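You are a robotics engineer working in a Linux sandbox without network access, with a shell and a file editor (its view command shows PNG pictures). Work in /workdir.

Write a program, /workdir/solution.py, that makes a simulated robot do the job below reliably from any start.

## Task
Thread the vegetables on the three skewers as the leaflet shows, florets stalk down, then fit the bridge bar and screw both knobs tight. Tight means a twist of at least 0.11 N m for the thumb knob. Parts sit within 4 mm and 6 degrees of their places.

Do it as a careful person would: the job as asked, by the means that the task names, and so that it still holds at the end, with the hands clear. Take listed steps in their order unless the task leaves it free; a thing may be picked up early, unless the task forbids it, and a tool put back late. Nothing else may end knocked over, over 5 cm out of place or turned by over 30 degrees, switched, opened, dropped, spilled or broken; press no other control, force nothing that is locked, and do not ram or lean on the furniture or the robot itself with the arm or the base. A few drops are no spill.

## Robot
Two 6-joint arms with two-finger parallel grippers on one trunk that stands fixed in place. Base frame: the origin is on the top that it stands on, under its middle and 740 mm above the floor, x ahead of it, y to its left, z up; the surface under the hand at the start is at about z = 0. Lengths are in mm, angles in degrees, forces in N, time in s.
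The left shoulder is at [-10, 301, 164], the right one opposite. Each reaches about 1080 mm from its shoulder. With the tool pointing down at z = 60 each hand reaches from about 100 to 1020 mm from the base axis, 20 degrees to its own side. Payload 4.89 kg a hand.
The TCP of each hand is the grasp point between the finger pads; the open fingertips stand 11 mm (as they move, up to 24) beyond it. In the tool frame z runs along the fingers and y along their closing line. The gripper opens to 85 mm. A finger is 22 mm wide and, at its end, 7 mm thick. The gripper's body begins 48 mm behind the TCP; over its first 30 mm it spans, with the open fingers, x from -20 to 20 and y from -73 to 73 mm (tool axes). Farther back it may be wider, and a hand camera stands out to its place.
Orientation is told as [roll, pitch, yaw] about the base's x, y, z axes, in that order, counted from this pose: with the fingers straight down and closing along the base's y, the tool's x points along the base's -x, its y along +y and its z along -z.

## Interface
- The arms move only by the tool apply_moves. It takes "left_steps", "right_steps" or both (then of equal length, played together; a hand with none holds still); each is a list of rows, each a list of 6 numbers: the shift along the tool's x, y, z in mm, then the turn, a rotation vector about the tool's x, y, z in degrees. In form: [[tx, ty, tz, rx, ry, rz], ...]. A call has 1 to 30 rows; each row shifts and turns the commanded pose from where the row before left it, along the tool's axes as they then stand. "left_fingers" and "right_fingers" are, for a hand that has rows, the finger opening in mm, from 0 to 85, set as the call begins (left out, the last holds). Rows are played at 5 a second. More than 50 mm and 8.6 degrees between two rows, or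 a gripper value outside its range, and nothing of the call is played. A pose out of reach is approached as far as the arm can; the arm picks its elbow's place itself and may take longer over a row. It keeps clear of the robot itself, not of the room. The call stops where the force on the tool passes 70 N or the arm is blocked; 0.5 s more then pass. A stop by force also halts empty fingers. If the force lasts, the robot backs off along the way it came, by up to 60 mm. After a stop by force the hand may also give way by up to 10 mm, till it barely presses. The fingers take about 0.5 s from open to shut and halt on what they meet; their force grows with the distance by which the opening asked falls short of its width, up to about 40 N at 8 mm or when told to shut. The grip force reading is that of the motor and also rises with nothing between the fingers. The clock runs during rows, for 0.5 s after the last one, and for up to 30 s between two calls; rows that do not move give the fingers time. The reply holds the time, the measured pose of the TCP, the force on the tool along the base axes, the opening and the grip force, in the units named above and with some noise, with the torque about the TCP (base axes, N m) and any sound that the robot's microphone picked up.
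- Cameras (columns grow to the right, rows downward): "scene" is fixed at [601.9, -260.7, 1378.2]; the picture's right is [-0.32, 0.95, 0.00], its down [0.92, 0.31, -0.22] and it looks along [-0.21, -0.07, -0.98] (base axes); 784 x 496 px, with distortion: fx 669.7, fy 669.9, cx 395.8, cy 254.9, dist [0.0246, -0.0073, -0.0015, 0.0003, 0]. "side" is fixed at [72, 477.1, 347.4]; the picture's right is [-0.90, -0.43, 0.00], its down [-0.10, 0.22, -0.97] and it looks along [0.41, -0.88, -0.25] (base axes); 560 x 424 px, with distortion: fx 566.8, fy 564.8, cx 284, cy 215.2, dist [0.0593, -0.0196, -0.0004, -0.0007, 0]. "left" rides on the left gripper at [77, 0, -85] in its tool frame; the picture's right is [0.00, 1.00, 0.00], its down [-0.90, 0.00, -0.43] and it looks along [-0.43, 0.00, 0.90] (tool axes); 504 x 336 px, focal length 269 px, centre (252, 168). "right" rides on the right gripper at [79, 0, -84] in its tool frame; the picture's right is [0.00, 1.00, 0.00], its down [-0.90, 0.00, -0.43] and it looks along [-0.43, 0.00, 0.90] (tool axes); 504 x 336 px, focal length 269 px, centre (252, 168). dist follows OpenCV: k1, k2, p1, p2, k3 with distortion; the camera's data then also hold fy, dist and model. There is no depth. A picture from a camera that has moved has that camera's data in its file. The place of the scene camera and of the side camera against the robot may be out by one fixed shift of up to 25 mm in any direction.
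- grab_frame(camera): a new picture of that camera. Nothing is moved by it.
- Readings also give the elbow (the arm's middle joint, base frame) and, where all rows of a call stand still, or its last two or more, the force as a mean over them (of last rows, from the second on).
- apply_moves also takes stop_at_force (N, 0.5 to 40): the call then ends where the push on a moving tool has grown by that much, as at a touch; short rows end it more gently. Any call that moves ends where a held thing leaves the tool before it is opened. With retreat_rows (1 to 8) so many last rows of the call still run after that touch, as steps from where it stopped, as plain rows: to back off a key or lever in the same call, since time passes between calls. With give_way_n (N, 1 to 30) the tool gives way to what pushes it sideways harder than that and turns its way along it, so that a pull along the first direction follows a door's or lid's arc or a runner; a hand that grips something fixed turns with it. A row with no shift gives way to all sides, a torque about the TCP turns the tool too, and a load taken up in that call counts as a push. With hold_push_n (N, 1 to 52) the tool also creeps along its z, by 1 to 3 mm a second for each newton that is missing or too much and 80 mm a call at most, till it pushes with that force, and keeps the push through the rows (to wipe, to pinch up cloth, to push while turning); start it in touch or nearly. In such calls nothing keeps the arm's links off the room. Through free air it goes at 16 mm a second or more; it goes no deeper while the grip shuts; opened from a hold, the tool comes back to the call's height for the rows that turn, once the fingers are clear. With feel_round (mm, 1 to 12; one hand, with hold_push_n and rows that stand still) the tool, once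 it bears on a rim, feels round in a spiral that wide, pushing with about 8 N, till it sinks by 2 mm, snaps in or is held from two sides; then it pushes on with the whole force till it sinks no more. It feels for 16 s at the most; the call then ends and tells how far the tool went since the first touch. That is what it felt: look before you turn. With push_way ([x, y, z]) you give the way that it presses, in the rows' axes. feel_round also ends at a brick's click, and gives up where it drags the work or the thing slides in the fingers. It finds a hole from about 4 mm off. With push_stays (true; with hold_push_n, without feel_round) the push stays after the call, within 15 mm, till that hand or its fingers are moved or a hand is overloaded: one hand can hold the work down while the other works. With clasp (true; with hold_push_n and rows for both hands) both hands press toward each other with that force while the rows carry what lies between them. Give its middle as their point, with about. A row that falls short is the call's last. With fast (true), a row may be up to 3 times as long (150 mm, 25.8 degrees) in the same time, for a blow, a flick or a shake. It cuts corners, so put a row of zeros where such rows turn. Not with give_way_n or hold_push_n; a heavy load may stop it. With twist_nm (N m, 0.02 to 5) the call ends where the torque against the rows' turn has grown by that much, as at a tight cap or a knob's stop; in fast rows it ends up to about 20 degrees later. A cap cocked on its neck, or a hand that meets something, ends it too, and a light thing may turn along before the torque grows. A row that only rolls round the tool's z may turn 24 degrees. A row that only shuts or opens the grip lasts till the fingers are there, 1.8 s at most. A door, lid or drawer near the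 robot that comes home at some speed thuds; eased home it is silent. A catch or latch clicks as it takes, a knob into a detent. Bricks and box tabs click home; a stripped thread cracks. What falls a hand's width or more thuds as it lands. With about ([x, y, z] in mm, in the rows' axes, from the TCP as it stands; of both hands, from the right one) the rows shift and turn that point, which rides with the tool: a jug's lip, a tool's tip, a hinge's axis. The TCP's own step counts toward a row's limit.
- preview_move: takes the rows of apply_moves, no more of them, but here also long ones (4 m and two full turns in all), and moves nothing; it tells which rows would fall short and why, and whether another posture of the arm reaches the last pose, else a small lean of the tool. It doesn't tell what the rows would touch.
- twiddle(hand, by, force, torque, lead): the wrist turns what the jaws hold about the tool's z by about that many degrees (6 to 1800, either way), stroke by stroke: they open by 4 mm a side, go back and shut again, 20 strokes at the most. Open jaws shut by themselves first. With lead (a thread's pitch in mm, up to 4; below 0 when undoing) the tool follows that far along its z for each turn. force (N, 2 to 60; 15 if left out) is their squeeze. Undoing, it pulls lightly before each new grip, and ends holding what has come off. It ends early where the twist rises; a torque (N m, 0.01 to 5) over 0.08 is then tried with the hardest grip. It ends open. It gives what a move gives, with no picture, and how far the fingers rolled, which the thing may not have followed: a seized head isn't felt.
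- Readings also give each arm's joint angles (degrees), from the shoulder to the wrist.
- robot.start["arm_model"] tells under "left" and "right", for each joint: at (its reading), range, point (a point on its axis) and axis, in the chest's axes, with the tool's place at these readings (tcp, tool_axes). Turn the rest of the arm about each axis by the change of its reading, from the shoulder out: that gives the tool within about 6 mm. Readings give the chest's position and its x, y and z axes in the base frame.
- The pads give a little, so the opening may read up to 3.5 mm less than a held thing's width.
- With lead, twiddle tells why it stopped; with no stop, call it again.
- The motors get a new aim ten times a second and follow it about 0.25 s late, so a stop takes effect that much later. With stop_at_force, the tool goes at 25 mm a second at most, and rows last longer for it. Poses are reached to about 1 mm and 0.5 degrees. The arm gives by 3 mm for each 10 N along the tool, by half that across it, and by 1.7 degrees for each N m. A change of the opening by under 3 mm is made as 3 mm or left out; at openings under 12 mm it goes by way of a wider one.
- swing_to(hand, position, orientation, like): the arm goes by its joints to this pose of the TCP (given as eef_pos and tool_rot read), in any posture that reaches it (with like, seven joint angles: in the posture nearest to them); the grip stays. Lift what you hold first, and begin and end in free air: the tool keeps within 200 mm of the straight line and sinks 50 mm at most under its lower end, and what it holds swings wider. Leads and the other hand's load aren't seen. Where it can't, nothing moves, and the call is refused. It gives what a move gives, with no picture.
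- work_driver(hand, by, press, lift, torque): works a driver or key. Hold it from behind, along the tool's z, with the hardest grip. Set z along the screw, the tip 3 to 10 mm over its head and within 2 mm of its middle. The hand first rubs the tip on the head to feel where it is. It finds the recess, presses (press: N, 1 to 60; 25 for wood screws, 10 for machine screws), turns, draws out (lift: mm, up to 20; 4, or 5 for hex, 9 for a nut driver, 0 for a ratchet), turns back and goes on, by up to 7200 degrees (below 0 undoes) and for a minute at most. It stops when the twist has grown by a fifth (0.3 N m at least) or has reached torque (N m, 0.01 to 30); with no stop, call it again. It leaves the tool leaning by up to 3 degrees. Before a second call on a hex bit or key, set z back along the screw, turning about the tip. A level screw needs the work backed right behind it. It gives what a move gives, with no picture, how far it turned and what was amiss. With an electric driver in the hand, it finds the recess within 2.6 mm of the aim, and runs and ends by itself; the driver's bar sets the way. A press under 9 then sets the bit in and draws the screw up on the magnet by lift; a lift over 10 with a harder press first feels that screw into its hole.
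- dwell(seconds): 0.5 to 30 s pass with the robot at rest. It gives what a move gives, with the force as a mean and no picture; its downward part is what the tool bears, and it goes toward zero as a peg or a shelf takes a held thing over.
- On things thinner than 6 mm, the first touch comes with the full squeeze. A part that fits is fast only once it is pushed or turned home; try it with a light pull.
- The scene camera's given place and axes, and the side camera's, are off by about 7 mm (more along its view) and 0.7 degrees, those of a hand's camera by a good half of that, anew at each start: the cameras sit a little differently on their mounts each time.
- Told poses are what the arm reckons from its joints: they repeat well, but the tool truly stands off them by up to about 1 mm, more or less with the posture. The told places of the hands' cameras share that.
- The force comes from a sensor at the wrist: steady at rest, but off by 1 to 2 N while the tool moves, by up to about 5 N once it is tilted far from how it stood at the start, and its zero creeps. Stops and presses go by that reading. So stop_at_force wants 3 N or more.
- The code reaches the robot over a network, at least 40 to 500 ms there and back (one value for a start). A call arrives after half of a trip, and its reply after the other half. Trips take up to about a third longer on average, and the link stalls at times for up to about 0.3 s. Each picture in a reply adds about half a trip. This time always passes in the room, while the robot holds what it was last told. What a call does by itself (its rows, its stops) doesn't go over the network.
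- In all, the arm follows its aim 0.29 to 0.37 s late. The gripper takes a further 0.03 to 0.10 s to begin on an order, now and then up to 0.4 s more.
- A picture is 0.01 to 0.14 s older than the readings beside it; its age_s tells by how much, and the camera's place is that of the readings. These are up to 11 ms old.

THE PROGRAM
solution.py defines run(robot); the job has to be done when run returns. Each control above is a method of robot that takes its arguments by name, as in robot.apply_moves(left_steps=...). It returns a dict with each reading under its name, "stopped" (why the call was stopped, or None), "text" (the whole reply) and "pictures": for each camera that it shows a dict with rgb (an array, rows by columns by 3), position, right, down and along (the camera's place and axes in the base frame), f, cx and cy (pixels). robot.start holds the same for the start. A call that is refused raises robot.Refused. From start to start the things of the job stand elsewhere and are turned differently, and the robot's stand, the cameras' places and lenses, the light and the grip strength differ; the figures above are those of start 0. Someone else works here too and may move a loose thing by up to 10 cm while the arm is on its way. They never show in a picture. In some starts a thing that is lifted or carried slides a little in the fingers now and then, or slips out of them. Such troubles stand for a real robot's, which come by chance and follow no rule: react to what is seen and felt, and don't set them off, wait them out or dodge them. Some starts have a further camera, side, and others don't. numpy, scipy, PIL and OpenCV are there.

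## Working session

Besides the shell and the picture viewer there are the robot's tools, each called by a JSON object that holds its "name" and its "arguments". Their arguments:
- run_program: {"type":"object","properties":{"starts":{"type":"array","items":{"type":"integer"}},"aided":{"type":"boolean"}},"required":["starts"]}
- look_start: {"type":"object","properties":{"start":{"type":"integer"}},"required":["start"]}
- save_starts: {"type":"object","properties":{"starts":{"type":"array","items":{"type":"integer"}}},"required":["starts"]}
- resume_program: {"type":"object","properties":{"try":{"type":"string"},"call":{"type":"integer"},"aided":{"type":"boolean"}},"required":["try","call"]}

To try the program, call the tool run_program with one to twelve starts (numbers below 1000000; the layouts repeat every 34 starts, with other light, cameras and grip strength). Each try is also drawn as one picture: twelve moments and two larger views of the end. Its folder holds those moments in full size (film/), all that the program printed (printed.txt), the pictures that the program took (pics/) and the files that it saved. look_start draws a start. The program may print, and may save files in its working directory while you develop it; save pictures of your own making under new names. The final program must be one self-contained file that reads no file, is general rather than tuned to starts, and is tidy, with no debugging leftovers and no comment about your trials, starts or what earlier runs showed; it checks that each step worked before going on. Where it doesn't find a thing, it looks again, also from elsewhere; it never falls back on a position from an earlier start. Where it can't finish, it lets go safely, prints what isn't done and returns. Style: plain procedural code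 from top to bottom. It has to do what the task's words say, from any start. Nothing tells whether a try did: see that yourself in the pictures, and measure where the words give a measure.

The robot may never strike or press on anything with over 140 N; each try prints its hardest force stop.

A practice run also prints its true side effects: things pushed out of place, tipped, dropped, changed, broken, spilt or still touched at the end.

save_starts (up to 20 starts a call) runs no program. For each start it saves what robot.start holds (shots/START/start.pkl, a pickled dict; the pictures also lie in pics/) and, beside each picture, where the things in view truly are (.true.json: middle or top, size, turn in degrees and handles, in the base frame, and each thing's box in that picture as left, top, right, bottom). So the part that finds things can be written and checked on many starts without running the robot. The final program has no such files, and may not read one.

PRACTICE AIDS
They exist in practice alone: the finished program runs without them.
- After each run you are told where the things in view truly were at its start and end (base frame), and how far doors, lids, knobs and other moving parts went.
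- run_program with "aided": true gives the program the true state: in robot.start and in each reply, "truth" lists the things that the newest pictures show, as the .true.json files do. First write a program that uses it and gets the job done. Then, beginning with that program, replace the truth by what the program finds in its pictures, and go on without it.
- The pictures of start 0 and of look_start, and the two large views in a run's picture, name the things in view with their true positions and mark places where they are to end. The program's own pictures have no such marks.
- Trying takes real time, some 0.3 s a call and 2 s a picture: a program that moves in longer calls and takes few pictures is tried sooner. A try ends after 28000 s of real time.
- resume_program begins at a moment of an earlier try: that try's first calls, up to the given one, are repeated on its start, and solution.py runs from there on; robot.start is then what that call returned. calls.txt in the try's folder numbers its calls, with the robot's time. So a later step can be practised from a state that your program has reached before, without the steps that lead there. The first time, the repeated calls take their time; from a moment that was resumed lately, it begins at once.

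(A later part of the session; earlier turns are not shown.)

```bash
cd /workdir && cut -c1-220 runs/042_start40/log.txt
```

```text
  58   43    measure_stand [0.95][ 383.7 -124.7    0. ] tilt 0.0 yaw -85.2 err [1.7 0.3 0. ] true tilt 0 yaw -85.0 v15
  58   43   learn_camera left True [-2.9  2.  -3.1] [-0.17, -0.5, -0.21]
  58   44  survey True wall -543.0 leaflets [[513.0, -408.0, 27.0], [579.0, 366.0, 522.0]] parts {'corn': 3, 'courgette': 3, 'pepper': 4, 'floret': 6, 'knob': 6, 'bar': 6}
  58   44  === corn on 0
  71   55    measure_part corn [454.  166.1  17.5] tilt 20.1 yaw 10.6 score 0.83 v[16, 17] err [ 1.   0.1 -0.5] true tilt 22 yaw 68.0
  91   75   take left ok [-1.9 -0.  14.9] askew -0.4 w 42.8 13.2N F [0.0, -0.4, -1.3]
  96   80    slide_seen 0.3 of 85 v20 err [ 0.7 -0.3 -0.2] true tilt 2 yaw -41.0
  96   80    measure_stand [0.95][ 383.5 -125.     0. ] tilt 0.0 yaw -85.0 err [1.5 0.  0. ] true tilt 0 yaw -85.0 v20
 107   91    slide_seen 0.4 of 85 v21 err [ 1.4 -0.2 -0.3] true tilt 3 yaw -41.0
 112   96   enter True spin 345 aim [0. 0.] (-0.3,0.2)6.5
 117  100    seen_on_skewer True v22 err [ 0.8 -0.2  0. ] true tilt 0 yaw -44.0
 117  100  === courgette on 1
 128  109    measure_part courgette [624.6 116.6  10. ] tilt 0.0 yaw 8.3 score 0.82 v[23, 24] err [1.6 0.6 0. ] true tilt 0 yaw 113.0
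 148  126   take left ok [ 0.4  0.  15.7] askew -0.2 w 36.7 11.9N F [-0.1, -0.1, -0.6]
 159  141    slide_seen 0.3 of 74 v27 err [ 1.9  1.4 -0.1] true tilt 0 yaw -164.0
 159  141    measure_stand [0.95][ 383.9 -124.9    0. ] tilt 0.0 yaw -85.2 err [1.9 0.1 0. ] true tilt 0 yaw -85.0 v27
 172  156    slide_seen 0.3 of 74 v28 err [ 1.2  1.5 -0.1] true tilt 0 yaw -164.0
 177  162   enter True spin 180 aim [-0.   0.1] (-0.2,-0.6)6.6
 181  166    seen_on_skewer True v29 err [1.9 1.1 0. ] true tilt 0 yaw -170.0
 181  166  === pepper on 2
 192  175    measure_part pepper [ 307.6 -347.8   14. ] tilt 0.0 yaw 18.3 score 0.81 v[30, 31] err [1.6 0.2 0. ] true tilt 0 yaw 18.0
 211  193   take left ok [-0.1  0.  20.3] askew 0.3 w 34.6 10.6N F [-0.2, -0.1, 0.1]
 215  199    slide_seen 0.7 of 41 v34 err [ 0.5 -0.3 -0.8] true tilt 0 yaw -81.0
 215  199    measure_stand [0.96][ 383.4 -125.6    0. ] tilt 0.0 yaw -85.2 err [ 1.4 -0.6  0. ] true tilt 0 yaw -85.0 v34
 226  210    slide_seen 1.0 of 41 v35 err [ 1.2 -0.1 -0. ] true tilt 1 yaw -81.0
 231  216   enter True spin 0 aim [-0.1 -0.2] (0.1,-0.6)7.1
 236  220    seen_on_skewer True v36 err [ 0.9 -0.4  0. ] true tilt 0 yaw -79.0
 236  220  === pepper on 0
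 247  230    measure_part pepper [ 130.  -264.9    6. ] tilt 0.0 yaw 89.5 score 0.86 v[37, 38] err [1.  0.1 0. ] true tilt 0 yaw -90.0
 271  249   take left ok [ 0.5 -0.  19.9] askew -0.0 w 34.6 13.1N F [0.1, -0.3, -0.3]
 278  258    slide_seen 0.3 of 34 v41 err [-0.4 -0.7 -0.3] true tilt 0 yaw 95.0
 278  258    measure_stand [0.93][ 383.3 -124.6    0. ] tilt 0.0 yaw -84.9 err [1.3 0.4 0. ] true tilt 0 yaw -85.0 v41
 290  270    slide_seen 0.4 of 34 v42 err [-0.2 -0.6 -0.5] true tilt 0 yaw 96.0
 295  275   enter True spin 0 aim [-0.1 -0. ] (0.3,-0.5)7.5
 299  279    seen_on_skewer True v43 err [ 0.5 -0.9  0. ] true tilt 0 yaw 96.0
 299  279  === floret on 1
 310  289    measure_part floret [264.1 -65.   16.4] tilt 16.7 yaw -10.5 score 0.56 v[44, 45] err [-128.9  247.    -7.6] true tilt 0 yaw -142.0
 330  307   take left ok [ 2.4  0.  14.9] askew -4.3 w 38.2 10.9N F [0.1, -0.4, -0.7]
 335  312    slide_seen 0.0 of 6 v48 err [-100.4  161.9  152.7] true tilt 56 yaw 153.0
 335  312    measure_stand [0.93][ 383.6 -124.6    0. ] tilt 0.0 yaw -85.2 err [1.6 0.4 0. ] true tilt 0 yaw -85.0 v48
 345  325    slide_seen 0.0 of 6 v49 err [-81.8 153.6 109.4] true tilt 56 yaw 153.0
 351  334   enter True spin 165 aim [ 0.1 -0.3] (0.7,-0.7)5.9
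 355  339    seen_on_skewer False v50 err [-82.4 154.4  35. ] true tilt 56 yaw 153.0
 362  343    measure_stand [0.96][ 383.7 -124.8    0. ] tilt 0.0 yaw -85.2 err [1.7 0.2 0. ] true tilt 0 yaw -85.0 v51
 362  343    seen_on_skewer False v50 err [-82.3 154.2  35. ] true tilt 56 yaw 153.0
 362  343    seen_on_skewer True v51 err [-82.3 154.2  35. ] true tilt 56 yaw 153.0
 362  343  === courgette on 2
 373  352   examine NOT THERE [263. -63.  10.]
 382  358    measure_stand [0.81, 0.81][ 383.9 -124.7    0. ] tilt 0.0 yaw -85.2 err [1.9 0.3 0. ] true tilt 0 yaw -85.0 v55
 382  358   look_round [([284.0, -3.0], 0.72, 0), ([281.0, -315.0], 0.47, 0)]
 393  367    measure_part courgette [280.6   3.3  17.4] tilt 20.2 yaw 4.2 score 0.78 v[56, 57] err [0.6 0.3 1.4] true tilt 21 yaw -72.0
 412  383   take left ok [ 1.4  0.  15.5] askew -10.4 w 38.2 9.7N F [0.6, -0.3, -0.7]
 416  388    slide_seen 1.6 of 73 v60 err [ 2.2 -0.8  1.6] true tilt 11 yaw -160.0
 416  388    measure_stand [0.96][ 383.3 -124.5    0. ] tilt 0.0 yaw -85.3 err [1.3 0.5 0. ] true tilt 0 yaw -85.0 v60
 428  401    slide_seen 1.7 of 73 v61 err [ 1.9 -0.4  1.8] true tilt 1 yaw -160.0
 433  408   enter True spin 0 aim [ 0.2 -0.3] (0.7,-0.1)5.9
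 438  413    seen_on_skewer True v62 err [ 1.7 -0.2  0. ] true tilt 0 yaw -157.0
 438  413  === courgette on 0
 448  421   examine NOT THERE [ 281. -315.   10.]
 459  428    measure_stand [0.78, 0.34][ 383.3 -124.8    0. ] tilt 0.0 yaw -85.0 err [1.3 0.2 0. ] true tilt 0 yaw -85.0 v66
 459  428   look_round []
 496  456   survey True wall -543.0 leaflets [[513.0, -408.0, 27.0], [579.0, 366.0, 522.0]] parts {'corn': 2, 'courgette': 1, 'pepper': 2, 'floret': 4, 'knob': 8, 'bar': 6}
 511  467    measure_part courgette [ 260.3 -471.4    6.8] tilt 53.3 yaw -2.7 score 0.49 v[77, 78] err [-126.7 -281.4  -31.2] true tilt 0 yaw -157.0
 511  467   examine NOT THERE [ 260. -474.   10.]
 519  472    measure_stand [0.0]FAILED v80
 519  472   look_round []
 564  504   survey True wall -543.0 leaflets [[513.0, -396.0, 27.0], [579.0, 366.0, 522.0]] parts {'corn': 2, 'courgette': 0, 'pepper': 2, 'floret': 3, 'knob': 9, 'bar': 6}
 597  527   survey True wall -543.0 leaflets [[513.0, -396.0, 27.0], [579.0, 366.0, 522.0]] parts {'corn': 2, 'courgette': 2, 'pepper': 2, 'floret': 4, 'knob': 6, 'bar': 6}
 613  541   examine NOT THERE [362. -90.  10.]
 622  548    measure_stand [0.88, 0.88][ 383.7 -124.9   -0. ] tilt 0.0 yaw -85.3 err [1.7 0.1 0. ] true tilt 0 yaw -85.0 v102
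 622  548   look_round [([362.0, -90.0], 0.35, 1), ([473.0, -93.0], 0.28, 0), ([260.0, -474.0], 0.38, 0)]
 633  556   examine NOT THERE [473. -93.  10.]
 641  562    measure_stand [0.97][ 383.8 -124.8    0. ] tilt 0.0 yaw -85.2 err [1.8 0.2 0. ] true tilt 0 yaw -85.0 v106
 641  562   look_round [([362.0, -90.0], 0.35, 1), ([260.0, -474.0], 0.38, 0), ([200.0, 123.0], 0.29, 0)]
 674  589    measure_stand [0.96][ 383.  -123.4   -0. ] tilt 0.0 yaw -85.3 err [1.  1.6 0. ] true tilt 0 yaw -85.0 v112
 674  589   learn_camera right True [ 1.4  0.6 -0.9] [-0.14, 0.5, -0.12]
 684  596   examine NOT THERE [362. -90.  10.]
 693  603    measure_stand [0.88][ 382.7 -123.6   -0. ] tilt 0.0 yaw -85.2 err [0.7 1.4 0. ] true tilt 0 yaw -85.0 v116
 693  603   look_round [([362.0, -90.0], 0.35, 2), ([284.0, -321.0], 0.38, 0), ([260.0, -474.0], 0.38, 0)]
 703  612   examine NOT THERE [ 284. -321.   10.]
 714  619    measure_stand [0.81, 0.81][ 382.9 -123.9   -0. ] tilt 0.0 yaw -85.4 err [0.9 1.1 0. ] true tilt 0 yaw -85.0 v120
 714  619   look_round [([362.0, -90.0], 0.35, 2), ([260.0, -474.0], 0.38, 0), ([107.0, -93.0], 0.26, 0)]
 732  632   examine NOT THERE [ 260. -474.   10.]
 739  637    measure_stand [0.83][ 377.8 -127.2    0. ] tilt 0.0 yaw -85.2 err [-4.2 -2.2  0. ] true tilt 0 yaw -85.0 v124
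 739  637   look_round [([362.0, -90.0], 0.35, 2), ([458.0, -294.0], 0.37, 0), ([107.0, -93.0], 0.26, 0)]
 750  646   examine NOT THERE [ 458. -294.   10.]
 759  652    measure_stand [0.96][ 384.  -124.8   -0. ] tilt 0.0 yaw -85.2 err [2.  0.2 0. ] true tilt 0 yaw -85.0 v128
 759  652   look_round [([362.0, -90.0], 0.35, 2), ([260.0, -471.0], 0.37, 0), ([107.0, -93.0], 0.26, 0)]
 775  664   examine NOT THERE [ 260. -471.   10.]
 782  670    measure_stand [0.79, 0.79][ 378.4 -125.6    0. ] tilt 0.0 yaw -85.4 err [-3.6 -0.6  0. ] true tilt 0 yaw -85.0 v132
 782  671   look_round [([362.0, -90.0], 0.35, 2), ([464.0, -288.0], 0.4, 0), ([107.0, -93.0], 0.26, 0)]
 793  679   examine NOT THERE [ 464. -288.   10.]
 802  685    measure_stand [0.96][ 383.6 -124.5   -0. ] tilt 0.0 yaw -85.1 err [1.6 0.5 0. ] true tilt 0 yaw -85.0 v136
 802  685   look_round [([362.0, -90.0], 0.35, 2), ([107.0, -93.0], 0.26, 0), ([200.0, 123.0], 0.29, 0)]
 812  694   examine NOT THERE [107. -93.  10.]
 821  701    measure_stand [0.63, 0.5]FAILED v140
 821  701   look_round [([362.0, -90.0], 0.35, 2), ([278.0, -303.0], 0.38, 0), ([200.0, 123.0], 0.29, 0)]
 821  701  fit_part FAILED
```

```bash
cd /workdir && cat w/x_torque2.py | cut -c1-220; for r in 025_start13 026_start13 027_start13 027_start2 028_start13 029_start13; do echo $r $(wc -l < runs/$r/log.txt) $(wc -l < runs/$r/printed.txt); done; head -c 3500 runs/026_start13/log.txt
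```

```text
def _knob(cell,hand,index):
    T=cell['robot'].grab_frame(camera=hand).get('truth') or []
    return [(t['centre'][2],t['yaw']) for t in T if t['name'][:4]=='thum' and t['centre'][2]>50 and abs(t['centre'][1]-skewer_foot(cell['stand'],index)[1])<30]
def _sweep(cell,hand,tool,index,sign):
    move_straight(cell,hand,make_pose(tool[:3,3],turn(sign*45*UP)@tool[:3,:3]));play(cell,hand,[STILL]*5,0);o=[]
    for k in range(9):
        play(cell,hand,[[0,0,0,0,0,10*sign],STILL]);o.append((cell['reading'][hand+'_torque'][2],*(_knob(cell,hand,index)+[(0,0)])[0]))
    _say('SWEEP',sign,' '.join('%.2f/%d/%d'%x for x in o));set_fingers(cell,hand,42)
_turn_knob=turn_knob
def turn_knob(cell,hand):
    index=LOG['job'][1];tool=pose_of(cell,hand);_say('before',_knob(cell,hand,index))
    _turn_knob(cell,hand);_say('after',_knob(cell,hand,index))
    tool[:3,3]=pose_of(cell,hand)[:3,3]
    for sign in (1,-1,-1,1,1,1): _sweep(cell,hand,tool,index,sign)
def do_job(cell):
    if not survey(cell,0): return
    cell['stacks']=[[l[i] for l in LAYERS] for i in range(3)]
    cell['bar_on']=True
    for index in (0,2): fit_part(cell,'knob',index)
025_start13 15 1
026_start13 90 0
027_start13 49 2
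027_start2 53 2
028_start13 64 0
029_start13 26 1
shut [0.14, 0.09, 0.01] [2.2, -3.6, -1.4] [(120.0, -23.0)]
   -1 -125.5 [0.17, 0.07, -0.16] [0.5, -1.1, -1.7] 26.5 [(120.0, -14.0)] 
   -1 -115.2 [0.19, 0.07, -0.06] [-0.3, -0.6, -1.2] 26.5 [(120.0, -4.0)] 
   -1 -104.9 [0.28, 0.06, -0.06] [-0.5, -1.5, -1.5] 26.5 [(120.0, 7.0)] 
   -1 -94.9 [0.23, 0.0, -0.06] [-3.4, -3.1, -1.9] 26.5 [(120.0, 17.0)] 
   -1 -84.8 [0.04, 0.11, -0.02] [-3.0, -1.9, -2.0] 26.5 [(120.0, 27.0)] 
   -1 -74.8 [0.18, 0.07, -0.02] [-3.5, -3.1, -1.8] 26.5 [(120.0, 37.0)] 
   -1 -64.8 [0.19, 0.12, -0.04] [-2.7, -2.8, -1.8] 26.5 [(121.0, 47.0)] 
   -1 -55.1 [0.24, 0.16, -0.03] [-2.9, -3.5, -1.6] 26.5 [(121.0, 56.0)] 
   -1 -44.9 [0.24, 0.13, -0.03] [-3.1, -3.7, -1.7] 26.5 [(121.0, 67.0)] 
shut [0.14, 0.13, 0.03] [2.8, -3.0, -1.2] [(120.0, -151.0)]
   -1 -125.5 [0.09, 0.11, -0.01] [0.0, -0.5, 2.1] 26.5 [(120.0, -141.0)] 
   -1 -115.5 [0.13, 0.06, 0.0] [-0.2, -1.0, 2.0] 26.5 [(120.0, -132.0)] 
   -1 -105.3 [0.09, 0.06, 0.0] [0.2, -1.3, 1.6] 26.5 [(120.0, -121.0)] 
   -1 -95.4 [0.17, 0.01, -0.04] [-2.3, 1.8, 2.3] 26.5 [(120.0, -111.0)] 
   -1 -85.5 [0.14, 0.03, -0.05] [-5.4, -0.7, 2.2] 26.5 [(120.0, -101.0)] 
   -1 -75.1 [0.28, 0.06, -0.01] [-5.0, -1.3, 2.3] 26.5 [(120.0, -91.0)] 
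   -1 -65.3 [0.31, 0.08, 0.0] [-4.6, -1.7, 2.2] 26.5 [(120.0, -81.0)] 
   -1 -55.3 [0.3, 0.12, -0.02] [-4.5, -1.6, 2.3] 26.5 [(120.0, -71.0)] 
   -1 -45.6 [0.2, 0.04, -0.04] [-5.5, -2.2, 2.0] 26.5 [(120.0, -62.0)] 
shut [0.16, 0.12, -0.01] [0.4, -1.1, -0.9] [(120.0, -62.0)]
   -1 -124.6 [0.21, 0.05, 0.01] [-0.5, -0.6, -1.5] 26.5 [(121.0, -51.0)] 
   -1 -114.6 [0.12, 0.07, 0.02] [-0.9, 0.0, -0.6] 26.5 [(121.0, -42.0)] 
   -1 -104.6 [0.32, -0.06, -0.02] [-4.7, 3.0, 0.8] 26.5 [(121.0, -32.0)] 
   -1 -94.9 [0.17, -0.07, -0.01] [-3.1, 3.3, -0.5] 26.5 [(121.0, -22.0)] 
   -1 -84.8 [0.3, 0.06, -0.02] [-3.6, 2.0, -0.1] 26.5 [(121.0, -12.0)] 
   -1 -74.9 [0.1, 0.09, 0.0] [-4.7, 1.4, -0.4] 26.5 [(121.0, -2.0)] 
   -1 -64.7 [0.25, 0.09, -0.03] [-3.9, 0.2, -0.8] 26.5 [(121.0, 8.0)] 
   -1 -54.6 [0.2, 0.11, 0.0] [-2.3, 2.8, -0.2] 26.5 [(121.0, 18.0)] 
   -1 -44.8 [0.19, 0.15, -0.01] [-2.1, 2.3, -1.1] 26.5 [(121.0, 28.0)] 
shut [0.2, 0.1, -0.01] [0.1, -0.7, -1.7] [(121.0, 28.0)]
   1 -55.1 [0.26, 0.07, -0.01] [1.3, -1.1, -1.5] 26.5 [(121.0, 18.0)] 
   1 -65.0 [0.24, 0.08, 0.02] [4.8, 1.1, -1.8] 26.5 [(121.0, 8.0)] 
   1 -74.8 [0.23, 0.09, 0.01] [4.6, 0.8, -1.9] 26.5 [(121.0, -2.0)] 
   1 -84.7 [0.19, 0.15, 0.03] [4.8, 1.2, -1.4] 26.5 [(121.0, -12.0)] 
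   1 -95.0 [0.18, 0.09, 0.02] [4.9, 1.0, -1.7] 26.5 [(121.0, -22.0)] 
   1 -104.9 [0.18, 0.09, 0.02] [4.2, 1.1, -1.8] 26.5 [(121.0, -32.0)] 
   1 -114.9 [0.26, 0.11, 0.03] [3.9, 0.8, -1.8] 26.5 [(121.0, -42.0)] 
   1 -124.9 [0.4, 0.21, 0.02] [4.5, 0.4, -1.9] 26.5 [(121.0, -52.0)] 
   1 -134.7 [0.22, 0.12, 0.02] [4.6, 0.4, -1.4] 26.5 [(120.0, -62.0)] 
shut [0.26, 0.05, 0.0] [2.6, 0.2, -1.0] [(120.0, -62.0)]
   1 -55.1 [0.15, -0.05, 0.03] [0.1, -0.7, -1.4] 26.5 [(120.0, -72.0)] 
   1 -65.2 [0.06, -0.05, 0.07] [-0.1, -0.4, -1.6] 26.5 [(120.0, -82.0)] 
   1 -75.2 [0.25, 0.05, 0.06] [0.3, -1.3, -1.9] 26.5 [(120.0, -92.0)] 
   1 -84.9 [0.22, 0.09, 0.18] [3.9, 0.4, -1.2] 26.5 [(120.0, -102.0)] 
   1 -94.9 [0.26, 0.09, 0.21] [4.5, 0.4, -2.0] 26.5 [(120.0, -112.0)] 
   1 -104.6 [0.23, 0.03, 0.34] [3.8, 0.0, -1.3] 26.5 [(120.0, -121.0)] 
   1 -114.4 [0.31, 0.05, 0.41] [3.6, -1.5, -1.6] 26.0 [(120.0, -128.0)] 
   1 -124.3 [0.13, -0.02, 0.42] [4.7, -0.2, -1.4] 26.5 [(120.0, -131.0)] 
   1 -134.5 [0.07, 0.07, 0.26] [2.6, -1
```

```bash
cd /workdir && awk '/=== knob on 0/{f=1} f' runs/042_start64/log.txt | grep -E "take|twists|try_knob|twiddle" | head -42 | cut -c1-190; for s in 58 59 49; do echo == $s;  awk '/=== knob on 0/{f=1} f' runs/042_start$s/log.txt | grep -E "take|twists 4|try_knob" | cut -c1-190; done; grep "take.*ok" runs/042_start47/log.txt | tail -3
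```

```text
1362 1389   take right ok [ 0.2 -0.  19.1] askew 0.1 w 26.3 20.7N F [0.8, 0.6, 1.0]
1375 1611   twiddle 720.0 [371.1, -160.0, 142.8] [-0.11, -0.01, 0.02] None 
1418 1811   twiddle 720.0 [370.9, -160.2, 140.4] [-0.12, 0.04, 0.01] None 
1469 2031   twiddle 720.0 [370.1, -160.1, 138.0] [-0.13, 0.08, 0.01] None 
1520 2197   twiddle 322.0 [369.5, -160.0, 136.8] [-0.07, 0.04, 0.02] the twist at the wrist rose to the torque asked for 
1600 2223   take left ok [-0.  -0.  18.2] askew 0.4 w 25.9 17.9N F [1.6, 0.5, -0.5]
1613 2376   twiddle 720.0 [371.8, -292.0, 142.6] [-0.05, 0.2, 0.0] None 
1665 2514   twiddle 720.0 [372.3, -292.1, 140.2] [0.03, 0.19, 0.0] None 
1715 2695   twiddle 611.0 [371.6, -292.1, 139.6] [-0.04, 0.24, 0.04] the twist at the wrist rose to the torque asked for 
1815 2828   twists 4 0.16 0.14 0.17 0.15 0.17 0.19 0.23 0.27 0.26 0.25 0.27 0.27 0.29 0.24 0.24 0.27 0.25 0.22 0.22 0.25 0.27 0.25 [([370.0, -226.0], -89.0), ('', 12.0), ('', 86.0)]
1830 2880   twists -0.5 0.04 0.07 0.05 0.07 0.06 0.08 0.08 
1837 2918   twists 0.75 0.08 0.18 0.23 0.23 0.18 0.19 0.22 [([370.0, -226.0], -89.0), ('', 12.0), ('', 84.0)]
1862 3040   twists 4 0.23 0.20 0.16 0.14 0.15 0.23 0.20 0.27 0.29 0.19 0.25 0.30 0.30 0.25 0.25 0.20 0.16 0.16 0.17 0.17 0.19 0.13 [([369.0, -226.0], -89.0), ('', 12.0), ('', 66.0)]
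1878 3089   twists -0.5 0.07 0.05 0.06 0.07 0.09 0.07 0.06 
1886 3123   twists 0.75 0.13 0.21 0.23 0.21 0.19 0.22 0.21 [([370.0, -226.0], -89.0), ('', 12.0), ('', 64.0)]
1907 3223   twists 4 0.28 0.23 0.20 0.28 0.32 0.27 0.26 0.21 0.19 0.16 0.17 0.20 0.22 0.33 0.29 0.22 0.27 0.28 0.32 [([370.0, -226.0], -89.0), ('', 12.0), ('', 51.0)]
1922 3269   twists -0.5 0.10 0.13 0.18 0.12 0.11 0.15 0.15 
1929 3304   twists 0.75 0.12 0.10 0.16 0.15 0.07 0.11 0.08 [([370.0, -226.0], -89.0), ('', 12.0), ('', 53.0)]
1951 3401   twists 4 0.18 0.21 0.25 0.31 0.23 0.23 0.29 0.32 0.28 0.23 0.24 0.17 0.01 0.18 0.19 0.34 0.31 0.25 0.28 0.31 [([370.0, -226.0], -89.0), ('', 12.0), ('', 44.0)]
1966 3447   twists -0.5 0.06 0.01 0.11 0.11 0.06 0.07 0.14 
1974 3487   twists 0.75 0.16 0.22 0.22 0.23 0.23 0.23 0.20 [([370.0, -225.0], -89.0), ('', 12.0), ('', 43.0)]
1998 3607   twists 4 0.22 0.16 0.14 0.19 0.22 0.34 0.32 0.25 0.27 0.31 0.29 0.26 0.25 0.20 0.16 0.18 0.21 0.22 0.29 0.32 0.25 0.27 [([370.0, -225.0], -89.0), ('', 12.0), ('', 33.0)]
2013 3662   twists -0.5 0.06 -0.00 0.11 0.09 0.12 0.15 0.12 
2020 3705   twists 0.75 0.14 0.18 0.22 0.24 0.26 0.17 0.23 [([370.0, -225.0], -89.0), ('', 12.0), ('', 33.0)]
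2036 3786   twists 4 0.30 0.28 0.27 0.24 0.18 0.17 0.20 0.23 0.36 0.32 0.26 0.30 0.32 0.30 [([370.0, -225.0], -89.0), ('', 12.0), ('', 27.0)]
2050 3838   twists -0.5 0.09 0.09 0.09 0.14 0.10 0.20 0.02 
2058 3877   twists 0.75 0.12 0.14 0.17 0.20 0.20 0.22 0.24 [([369.0, -225.0], -89.0), ('', 12.0), ('', 28.0)]
2074 3963   twists 4 0.27 0.33 0.30 0.25 0.25 0.18 0.11 0.10 0.21 0.31 0.25 0.25 0.28 0.31 0.35 [([370.0, -225.0], -89.0), ('', 12.0), ('', 22.0)]
2089 4012   twists -0.5 0.08 0.08 0.15 0.24 0.08 0.11 0.12 
2096 4050   twists 0.75 0.16 0.22 0.21 0.20 0.28 0.25 0.30 [([369.0, -225.0], -89.0), ('', 12.0), ('', 23.0)]
2121 4179   twists 4 0.21 0.31 0.24 0.28 0.22 0.18 0.21 0.16 0.17 0.22 0.26 0.24 0.22 0.27 0.19 0.27 0.22 0.17 0.10 0.07 0.09 0.03 [([370.0, -225.0], -89.0), ('', 13.0), ('', 17.0)]
2137 4235   twists -0.5 0.09 0.08 0.11 0.18 0.15 0.22 0.10 
2145 4277   twists 0.75 0.21 0.21 0.25 0.12 0.21 0.22 0.12 [([370.0, -225.0], -89.0), ('', 13.0), ('', 18.0)]
2169 4408   twists 4 0.30 0.27 0.22 0.21 0.24 0.21 0.09 0.12 0.14 0.16 0.06 0.25 0.32 0.25 0.20 0.28 0.23 0.16 0.15 0.10 0.12 0.21 [([370.0, -225.0], -89.0), ('', 14.0), ('', 15.0)]
2175 4414  try_knob None
2205 4522   twists 4 0.20 0.14 0.17 0.17 0.22 0.20 0.18 0.22 0.25 0.26 0.30 0.30 0.23 0.28 0.26 0.29 [([369.0, -225.0], -90.0), ('', -28.0), ('', 15.0)]
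2219 4579   twists -0.5 0.06 0.06 0.06 0.12 0.10 0.09 0.10 
2227 4623   twists 0.75 0.07 0.13 0.16 0.16 0.17 0.16 0.20 [([369.0, -225.0], -90.0), ('', -30.0), ('', 16.0)]
2252 4755   twists 4 0.23 0.28 0.30 0.25 0.24 0.24 0.27 0.26 0.24 0.26 0.14 0.21 0.17 0.17 0.17 0.23 0.24 0.30 0.26 0.20 0.27 0.32 [([369.0, -225.0], -90.0), ('', -54.0), ('', 15.0)]
2268 4812   twists -0.5 0.05 0.08 0.03 0.03 0.11 0.05 0.07 
2276 4854   twists 0.75 0.13 0.17 0.19 0.17 0.20 0.19 0.21 [([369.0, -225.0], -90.0), ('', -56.0), ('', 15.0)]
2291 4931   twists 4 0.30 0.29 0.27 0.23 0.20 0.16 0.16 0.21 0.28 0.35 0.29 0.30 0.37 0.33 [([369.0, -225.0], -90.0), ('', -63.0), ('', 15.0)]
== 58
 815  786   take left ok [ 0.4  0.  19. ] askew -0.2 w 26.8 41.6N F [0.7, 0.8, -0.4]
1046 1694   take left ok [ 3.5 -0.  22.1] askew 30.1 w 26.8 42.4N F [-1.0, 0.1, 0.1]
1090 1730   take left ok [ 0.4 -0.  19. ] askew 0.1 w 26.5 41.9N F [0.3, 0.5, -0.9]
1365 2413   twists 4 0.04 0.09 0.04 0.08 0.08 0.07 0.14 0.08 0.17 0.12 0.27 0.14 0.33 0.17 0.13 0.12 0.16 0.13 0.18 0.21 0.23 0.16 [([364.0, -139.0], -90.0), ('', 168.0), ('', 132.0)]
1392 2506  try_knob 1
1418 2592   twists 4 0.27 0.23 0.32 0.45 0.45 0.41 0.31 0.32 0.24 0.40 0.44 0.51 0.50 0.48 [([364.0, -139.0], -90.0), ('', 167.0), ('', 110.0)]
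1445 2682  try_knob 1
1476 2774  try_knob 0
== 59
 967  918   take right ok [-5.6 -0.  23.9] askew -42.3 w 26.9 38.2N F [0.9, -0.6, -0.1]
1014  958   take right ok [-0.2 -0.  18.4] askew 0.1 w 26.5 37.5N F [0.8, 0.3, -0.4]
1231 1987   take right ok [-0.3 -0.  18.6] askew -0.5 w 26.9 30.6N F [-0.5, -0.5, -0.2]
1529 2698   twists 4 0.06 0.05 0.03 0.07 0.09 0.15 0.11 0.09 0.09 0.21 0.32 0.48 0.38 0.34 [([327.0, -139.0], -81.0), ('', -149.0), ('', -17.0)]
1569 2883   twists 4 0.15 0.32 0.30 0.48 0.37 0.41 0.39 0.43 0.50 0.30 0.19 0.26 0.28 0.52 [([327.0, -139.0], -81.0), ('', -149.0), ('', -56.0)]
1609 3063   twists 4 0.39 0.16 0.22 0.53 0.39 0.33 0.26 0.22 0.26 0.33 0.40 0.35 0.38 0.48 [([326.0, -140.0], -81.0), ('', -149.0), ('', -61.0)]
1651 3247   twists 4 0.33 0.39 0.50 0.53 0.45 0.38 0.33 0.24 0.25 0.36 0.40 0.15 0.42 0.42 [([326.0, -140.0], -81.0), ('', -149.0), ('', -63.0)]
1680 3346  try_knob 4
1709 3434   twists 4 0.32 0.40 0.46 0.34 0.39 0.45 0.52 0.52 0.46 0.38 0.32 0.23 0.26 0.36 [([326.0, -140.0], -81.0), ('', -166.0), ('', -63.0)]
1738 3537  try_knob 1
1783 3716   twists 4 0.41 0.40 0.42 0.52 0.48 0.43 0.36 0.27 0.23 0.25 0.34 0.38 0.35 0.37 [([325.0, -141.0], -81.0), ('', -165.0), ('', -65.0)]
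1813 3831  try_knob 1
1848 3940  try_knob 0
== 49
 784  784   take left ok [ 0.1  0.  18.4] askew 0.2 w 26.8 16.4N F [0.0, 0.2, -0.8]
 988 1751   take left ok [-0.2  0.  18.2] askew 0.1 w 26.4 19.9N F [0.2, 0.2, -1.1]
1199 2316   twists 4 0.25 0.24 0.23 0.29 0.27 0.23 0.20 0.17 0.10 0.16 0.17 0.28 0.25 0.23 0.25 0.29 0.07 0.11 0.09 0.09 0.10 0.13 [([329.0, -118.0], -90.0), ('', 88.0), ('', 37.0)]
1225 2401  try_knob 1
1257 2511   twists 4 0.22 0.18 0.13 0.13 0.15 0.20 0.23 0.30 0.24 0.23 0.28 0.30 0.27 0.25 0.20 0.15 0.11 0.17 0.20 0.28 0.26 0.21 [([328.0, -118.0], -90.0), ('', 76.0), ('', 37.0)]
1283 2597  try_knob 1
1328 2771   twists 4 0.19 0.17 0.13 0.14 0.15 0.20 0.26 0.22 0.20 0.27 0.18 0.23 0.19 0.14 0.11 0.11 0.19 0.25 0.21 0.24 0.25 0.30 [([328.0, -118.0], -90.0), ('', 76.0), ('', 36.0)]
1354 2858  try_knob 1
1383 2943  try_knob 0
 875  865   take right ok [-2.5  0.  19.6] askew -19.8 w 26.3 22.3N F [-0.2, -0.7, -0.4]
 922  903   take right ok [ 0.4  0.  19. ] askew 0.2 w 26.3 23.0N F [-0.4, -0.4, -1.4]
1144 1871   take right ok [-0.2  0.  19.1] askew 0.1 w 25.9 22.7N F [-0.1, -0.9, -0.6]
```

```bash
cd /workdir; wc -l src/*.py; cat src/i_thread.py
```

```text
   85 src/a_head.py
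  337 src/b_arm.py
  171 src/c_view.py
   62 src/d_calib.py
  113 src/e_fit.py
  203 src/f_find.py
   87 src/g_survey.py
  290 src/h_grasp.py
  253 src/i_thread.py
   91 src/j_job.py
 1692 total
# ---------------------------------------------------------------- threading

THREAD_PITCH = 1.0
TIGHT = 0.11
STROKE = 90
ASIDES = [(0, 0, 0), (1, 0, 0), (-1, 0, 0), (0, 1, 0), (0, -1, 0), (0, 0, 0.8), (0, 0, -0.8),
          (1.2, 1.2, 0), (-1.2, -1.2, 0), (1.2, -1.2, 0), (-1.2, 1.2, 0), (0, 0, 0)]
OFFSETS = np.stack(np.meshgrid(*[np.arange(-6.0, 6.1, 0.3)] * 2), -1)


def on_skewer(cell, index, z, spin=0.0):
    """A part's pose on a skewer, with its middle at this height and turned by so much against the stand."""
    return make_pose(skewer_foot(cell["stand"], index) + z * UP, cell["stand"][:3, :3] @ turn(spin * UP))


def seat_height(cell, kind, index):
    """The height of the part's middle when it is home."""
    return stack_top(cell, index) + HEIGHT["bar"] * (kind == "knob") + HEIGHT[kind] / 2


def plan_threading(cell, hand, kind, grip, index):
    """The ways to bring the held part down a skewer, as (its turn against the stand, its lowest height), best first."""
    askew = np.degrees(np.arccos(np.clip(-grip[2, 2], -1, 1)))
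    if askew > {"knob": 4.0, "bar": 31.0}.get(kind, MOST_LEAN + 3):
        return []
    spins = np.arange(0, 360, {"bar": 180, "pepper": 90}.get(kind, 15))
    above = SKEWER_TOP + HEIGHT[kind] / 2
    palm = (np.linalg.inv(grip) @ [0, 0, PALM + 5, 1])[2] / max(grip[2, 2] ** 2, 0.3)
    lowest = max(seat_height(cell, kind, index), SKEWER_TOP - palm) + np.array([0, 12, 25]) * (kind != "knob")
    heights = np.r_[np.minimum(lowest, above), above, above + 35]
    tools = np.array([[on_skewer(cell, index, z, spin) for z in heights] for spin in spins]) @ np.linalg.inv(grip)
    room = feasible(dict(cell, bar_on=False), hand, tools, WIDTH[kind] + 10, spare=index)
    plans = [(3 * abs(np.sin(np.radians(spin))) + 2 * level + 0.2 * max(8 - left[level:].min(), 0)
              + abs(solve_joints(cell, hand, tool[3])[0][0, 5]) / 120, spin, heights[level])
             for spin, left, tool in zip(spins, room, tools) for level in range(3) if left[level:].min() > -1]
    return [plan[1:] for plan in sorted(plans)]


def sight_skewer(cell, index, spin):
    """Measures the stand from above the skewer, checks the held part's seat in the fingers, and holds the part ready."""
    hold = cell["hold"]
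    hand, kind, load = hold["hand"], hold["kind"], load_balls(hold["kind"], hold["grip"])
    for _ in range(3):
        before = cell["stand"]
        ready = on_skewer(cell, index, SKEWER_TOP + HEIGHT[kind] / 2 + 30, spin) @ np.linalg.inv(hold["grip"])
        across = unit(ready[:3, 1] * [1, 1, 0])
        upright = make_pose(ready[:3, 3] + 20 * np.cross(across, -UP), np.c_[np.cross(across, -UP), across, -UP])
        if not any(holds(cell) and travel(cell, hand, pose, load=load) for pose in (upright, ready)) or not holds(cell):
            return False
        view = look(cell, hand)
        hold["slid"] = slide_seen(cell, view) > 3.5
        if hold["slid"]:
            return False
        blot_out(view["free"], view, corners_of(kind, view["tool"] @ hold["grip"]))
        if not measure_stand(cell, [view]):
            view = look_at(cell, hand, before[:3, 3], 380, slant=10, fingers=None, load=load)
            if view is None or not measure_stand(cell, [view]):
                return False
        if distance(before, cell["stand"]) < 15 and abs(heading(before) - heading(cell["stand"])) < 10:
            near = distance(pose_of(cell, hand), ready) < 25 and alike(pose_of(cell, hand), ready)
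            return near or travel(cell, hand, ready, load=load)
    return False


def expected_offset(cell, hand, tool):
    """How far from its measured place a hole should find the tip, by where the earlier ones did. One share of
    that is taken to be fixed in the room, the other to turn with the tool."""
    def shares(pose):
        return np.c_[np.eye(2), unit(pose[:2, :2].T).T]

    slopes = np.vstack([1.2 * np.eye(4)] + [shares(pose) for pose, _ in cell["entries"][hand]])
    offsets = np.hstack([np.zeros(4)] + [offset for _, offset in cell["entries"][hand]])
    return shares(tool) @ np.linalg.lstsq(slopes, offsets, rcond=None)[0]


def next_offset(kind, expected, misses):
    """Where to try next. A miss (x, y, depth) sinks the deeper, the nearer the pointed tip was to the hole's middle."""
    belief = np.exp(-np.hypot(np.linalg.norm(OFFSETS - expected, axis=-1), 0.5) / 1.3)
    if misses:
        off = np.linalg.norm(OFFSETS[..., None, :] - np.array(misses)[:, :2], axis=-1)
        rest = np.array(misses)[:, 2] - 0.85 * np.maximum((3.0 if kind == "knob" else 3.6) - off, 0)
        flat = (rest.sum(-1, keepdims=True) + 0.25 * 0.5) / (len(misses) + 0.25)
        belief *= np.prod((1 + ((rest - flat) / 0.8) ** 2) ** -2 * (ramp(off, 0.5, 1.3) + 0.03), axis=-1)
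        belief *= np.exp(-(flat[..., 0] - 0.5) ** 2 / 3)
    return OFFSETS.reshape(-1, 2)[np.argmax(ndimage.gaussian_filter(belief, 2))]


def peck(cell, hand, aim):
    """Comes down gently on the skewer's tip at this tool pose, and goes on a little way where the hole takes the tip."""
    stopped = move_straight(cell, hand, shifted(aim, 3.5 * UP), 4, stop_at_force=4)
    if not stopped and distance(pose_of(cell, hand), aim) > 0.35:
        stopped = move_straight(cell, hand, shifted(aim, 2.5 * UP), 4, stop_at_force=4)
    if not stopped:
        move_straight(cell, hand, shifted(aim, -7 * UP), 0.8, stop_at_force=3.2)


def slide_down(cell, hand, z, force):
    tool = pose_of(cell, hand)
    return move_straight(cell, hand, shifted(tool, (z - tool[2, 3]) * UP), 3.5, stop_at_force=force, give_way_n=3)


def guide_home(cell, hand, z, slack):
    """Takes the part down the skewer; where it catches on the way, eases it off and tries a little aside."""
    first = pose_of(cell, hand)
    for x, y, spin in ASIDES:
        if not slide_down(cell, hand, z, 8) or pose_of(cell, hand)[2, 3] < z + slack:
            return
        lift(cell, hand, 2 * UP)
        place = [first[0, 3] + x, first[1, 3] + y, pose_of(cell, hand)[2, 3]]
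        move_straight(cell, hand, make_pose(place, turn(spin * UP) @ first[:3, :3]))


def enter(cell, index, spin, lowest, pecks):
    """Feels for the skewer's tip round its measured place and guides the held part down. Returns whether it is on."""
    hold, misses = cell["hold"], []
    hand, kind = hold["hand"], hold["kind"]
    touching, deepest = on_skewer(cell, index, np.array([[SKEWER_TOP + HEIGHT[kind] / 2], [lowest]]), spin) @ np.linalg.inv(hold["grip"])
    expected = expected_offset(cell, hand, touching)
    if move_straight(cell, hand, shifted(touching, np.r_[expected, 14]), 12, stop_at_force=8):
        return False
    for _ in range(pecks):
        peck(cell, hand, shifted(touching, np.r_[next_offset(kind, expected, misses), 0]))
        tool = pose_of(cell, hand)
        offset = (tool - touching)[:3, 3] * [1, 1, -1]
        if holds(cell) and offset[2] > 4.5:
            if kind != "knob":
                slide_down(cell, hand, touching[2, 3] - 14, 6)
            hold["slid"] = slide_seen(cell, look(cell, hand)) > 5
        depth = touching[2, 3] - pose_of(cell, hand)[2, 3]
        if holds(cell) and not hold["slid"] and depth > (4.5 if kind == "knob" else 11):
            cell["entries"][hand].append((touching, np.clip(offset[:2], -3, 3)))
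            if kind != "knob":
                guide_home(cell, hand, deepest[2, 3], 2.5 if kind == "bar" else 12)
            return True
        misses.append(offset)
        lift(cell, hand, (max(depth, 0) + 4) * UP)
        if depth < -2:
            hold["grip"] = np.linalg.inv(tool) @ shifted(tool @ hold["grip"], depth * UP)
        if depth < -2 or hold["slid"] or not holds(cell):
            break
    return False


def let_go(cell, hand):
    """Opens the fingers a little and draws them up, clear of the skewers."""
    set_fingers(cell, hand, opening_of(cell, hand) + 10)
    lift(cell, hand, (SKEWER_TOP + 62 - pose_of(cell, hand)[2, 3]) * UP, 15)


def turn_knob(cell, hand):
    """Screws the knob between the fingers down till its twist first rises."""
    for _ in range(5):
        try:
            cell["reading"] = cell["robot"].twiddle(hand=hand, by=720, lead=THREAD_PITCH, torque=1.5 * TIGHT)
        except cell["robot"].Refused:
            return
        if cell["reading"]["stopped"]:
            return


def twists(cell, hand, step, count):
    """Rolls the tool in small steps, and returns the twist against it after each. Ends early once that stays high."""
    felt = []
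    while len(felt) < count and (len(felt) < 14 or np.mean(felt[-6:]) < 2.5 * TIGHT):
        play(cell, hand, [[0, 0, 0, 0, 0, step]])
        felt.append(cell["reading"][hand + "_torque"][2] * np.sign(step))
    return np.array(felt)


def feels_tight(cell, hand):
    """Rocks the knob a little back and forth. Returns whether it bears well over the twist asked for, both ways."""
    back, forth = [np.median(twists(cell, hand, step, 7)[2:]) for step in (-0.5, 0.75)]
    return back > 1.3 * TIGHT and (back + forth) / 2 > 1.7 * TIGHT


def tighten(cell, hand, tool, least):
    """Turns the knob on, in at least so many strokes, till it feels tight. Returns the number of strokes, or None."""
    for strokes in range(9):
        move_straight(cell, hand, make_pose(tool[:3, 3], turn(STROKE / 2 * UP) @ tool[:3, :3]))
        play(cell, hand, [STILL] * 5, 0)
        tight = strokes >= least and feels_tight(cell, hand)
        runs_free = not tight and twists(cell, hand, 4, STROKE // 4).max() < 0.6 * TIGHT
        set_fingers(cell, hand, 42)
        if tight:
            return strokes
        if runs_free:
            turn_knob(cell, hand)
    return None


def try_knob(cell, index, least):
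    """Takes hold of a knob on its skewer and tightens it. Returns the number of strokes that took, or None."""
    grip, z = plain_grip("knob"), seat_height(cell, "knob", index)
    for hand in (cell["hand"], OTHER[cell["hand"]]):
        spins = [spin for spin, _ in plan_threading(as_if_parked(cell, OTHER[hand]), hand, "knob", grip, index)]
        spins = [spin for spin in spins if all((spin + more) % 360 in spins for more in range(-STROKE // 2, STROKE // 2 + 1, 15))]
        for spin in spins[:9:3]:
            above = on_skewer(cell, index, z + 50, spin) @ np.linalg.inv(grip)
            if use_hand(cell, hand) and travel(cell, hand, above, 45) and measure_stand(cell, [look(cell, hand)]):
                tool = on_skewer(cell, index, z + 0.5, spin) @ np.linalg.inv(grip)
                tool = shifted(tool, np.r_[expected_offset(cell, hand, tool), 0])
                blocked = move_straight(cell, hand, shifted(tool, 30 * UP)) or move_straight(cell, hand, tool, 4, stop_at_force=5)
                strokes = None if blocked else tighten(cell, hand, tool, least)
                let_go(cell, hand)
                if not blocked:
                    return strokes
    return None


def tighten_knobs(cell, indices):
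    """The stacks settle under the bar, and tightening one knob eases the other. So the knobs are taken in turn
    till one that needs no further stroke follows one that was left tight."""
    for visit, index in enumerate(indices * 4):
        strokes = try_knob(cell, index, int(visit < len(indices)))
        if strokes is None:
            cell["tight"].discard(index)
        else:
            cell["tight"] = {index} if strokes else cell["tight"] | {index}
        if cell["tight"] == set(indices):
            return


def seen_on_skewer(cell, kind, index, view):
    """Whether the view shows a part of this kind at its place on the skewer, by its colour and its edges."""
    seat = on_skewer(cell, index, seat_height(cell, kind, index))
    fits = [fit_shape(kind, seat @ make_pose([0, 0, 0], way), [view], [0.5, 0.5, 1.5, 1, 1, 10], (6, 4, 3, 3))
            for way in next(lying_ways(kind))]
    pose, scores = max(fits, key=lambda fit: fit[1]["all"])
    radius = {"corn": 18.0, "bar": 8.0, "knob": 8.0}.get(kind, 12.0)
    pixels = project(view, carry(pose, rings((radius, min(HEIGHT[kind] / 2, 11)))))
    colour = sample(view["maps"]["metal" if kind == "bar" else kind] * view["free"], pixels).mean()
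    return min(colour, scores["all"]) > 0.3


def thread(cell, index):
    """Puts the held part on a skewer and lets go of it there. Returns whether it did."""
    hold = cell["hold"]
    hand, kind = hold["hand"], hold["kind"]
    for pecks in (7, 7, 12):
        for spin, lowest in plan_threading(cell, hand, kind, hold["grip"], index)[:9:3]:
            if not hold["slid"] and sight_skewer(cell, index, spin):
                break
        else:
            return False
        if enter(cell, index, spin, lowest, pecks):
            if kind == "knob":
                turn_knob(cell, hand)
            let_go(cell, hand)
            return True
        lift(cell, hand, 25 * UP)
    return False
```

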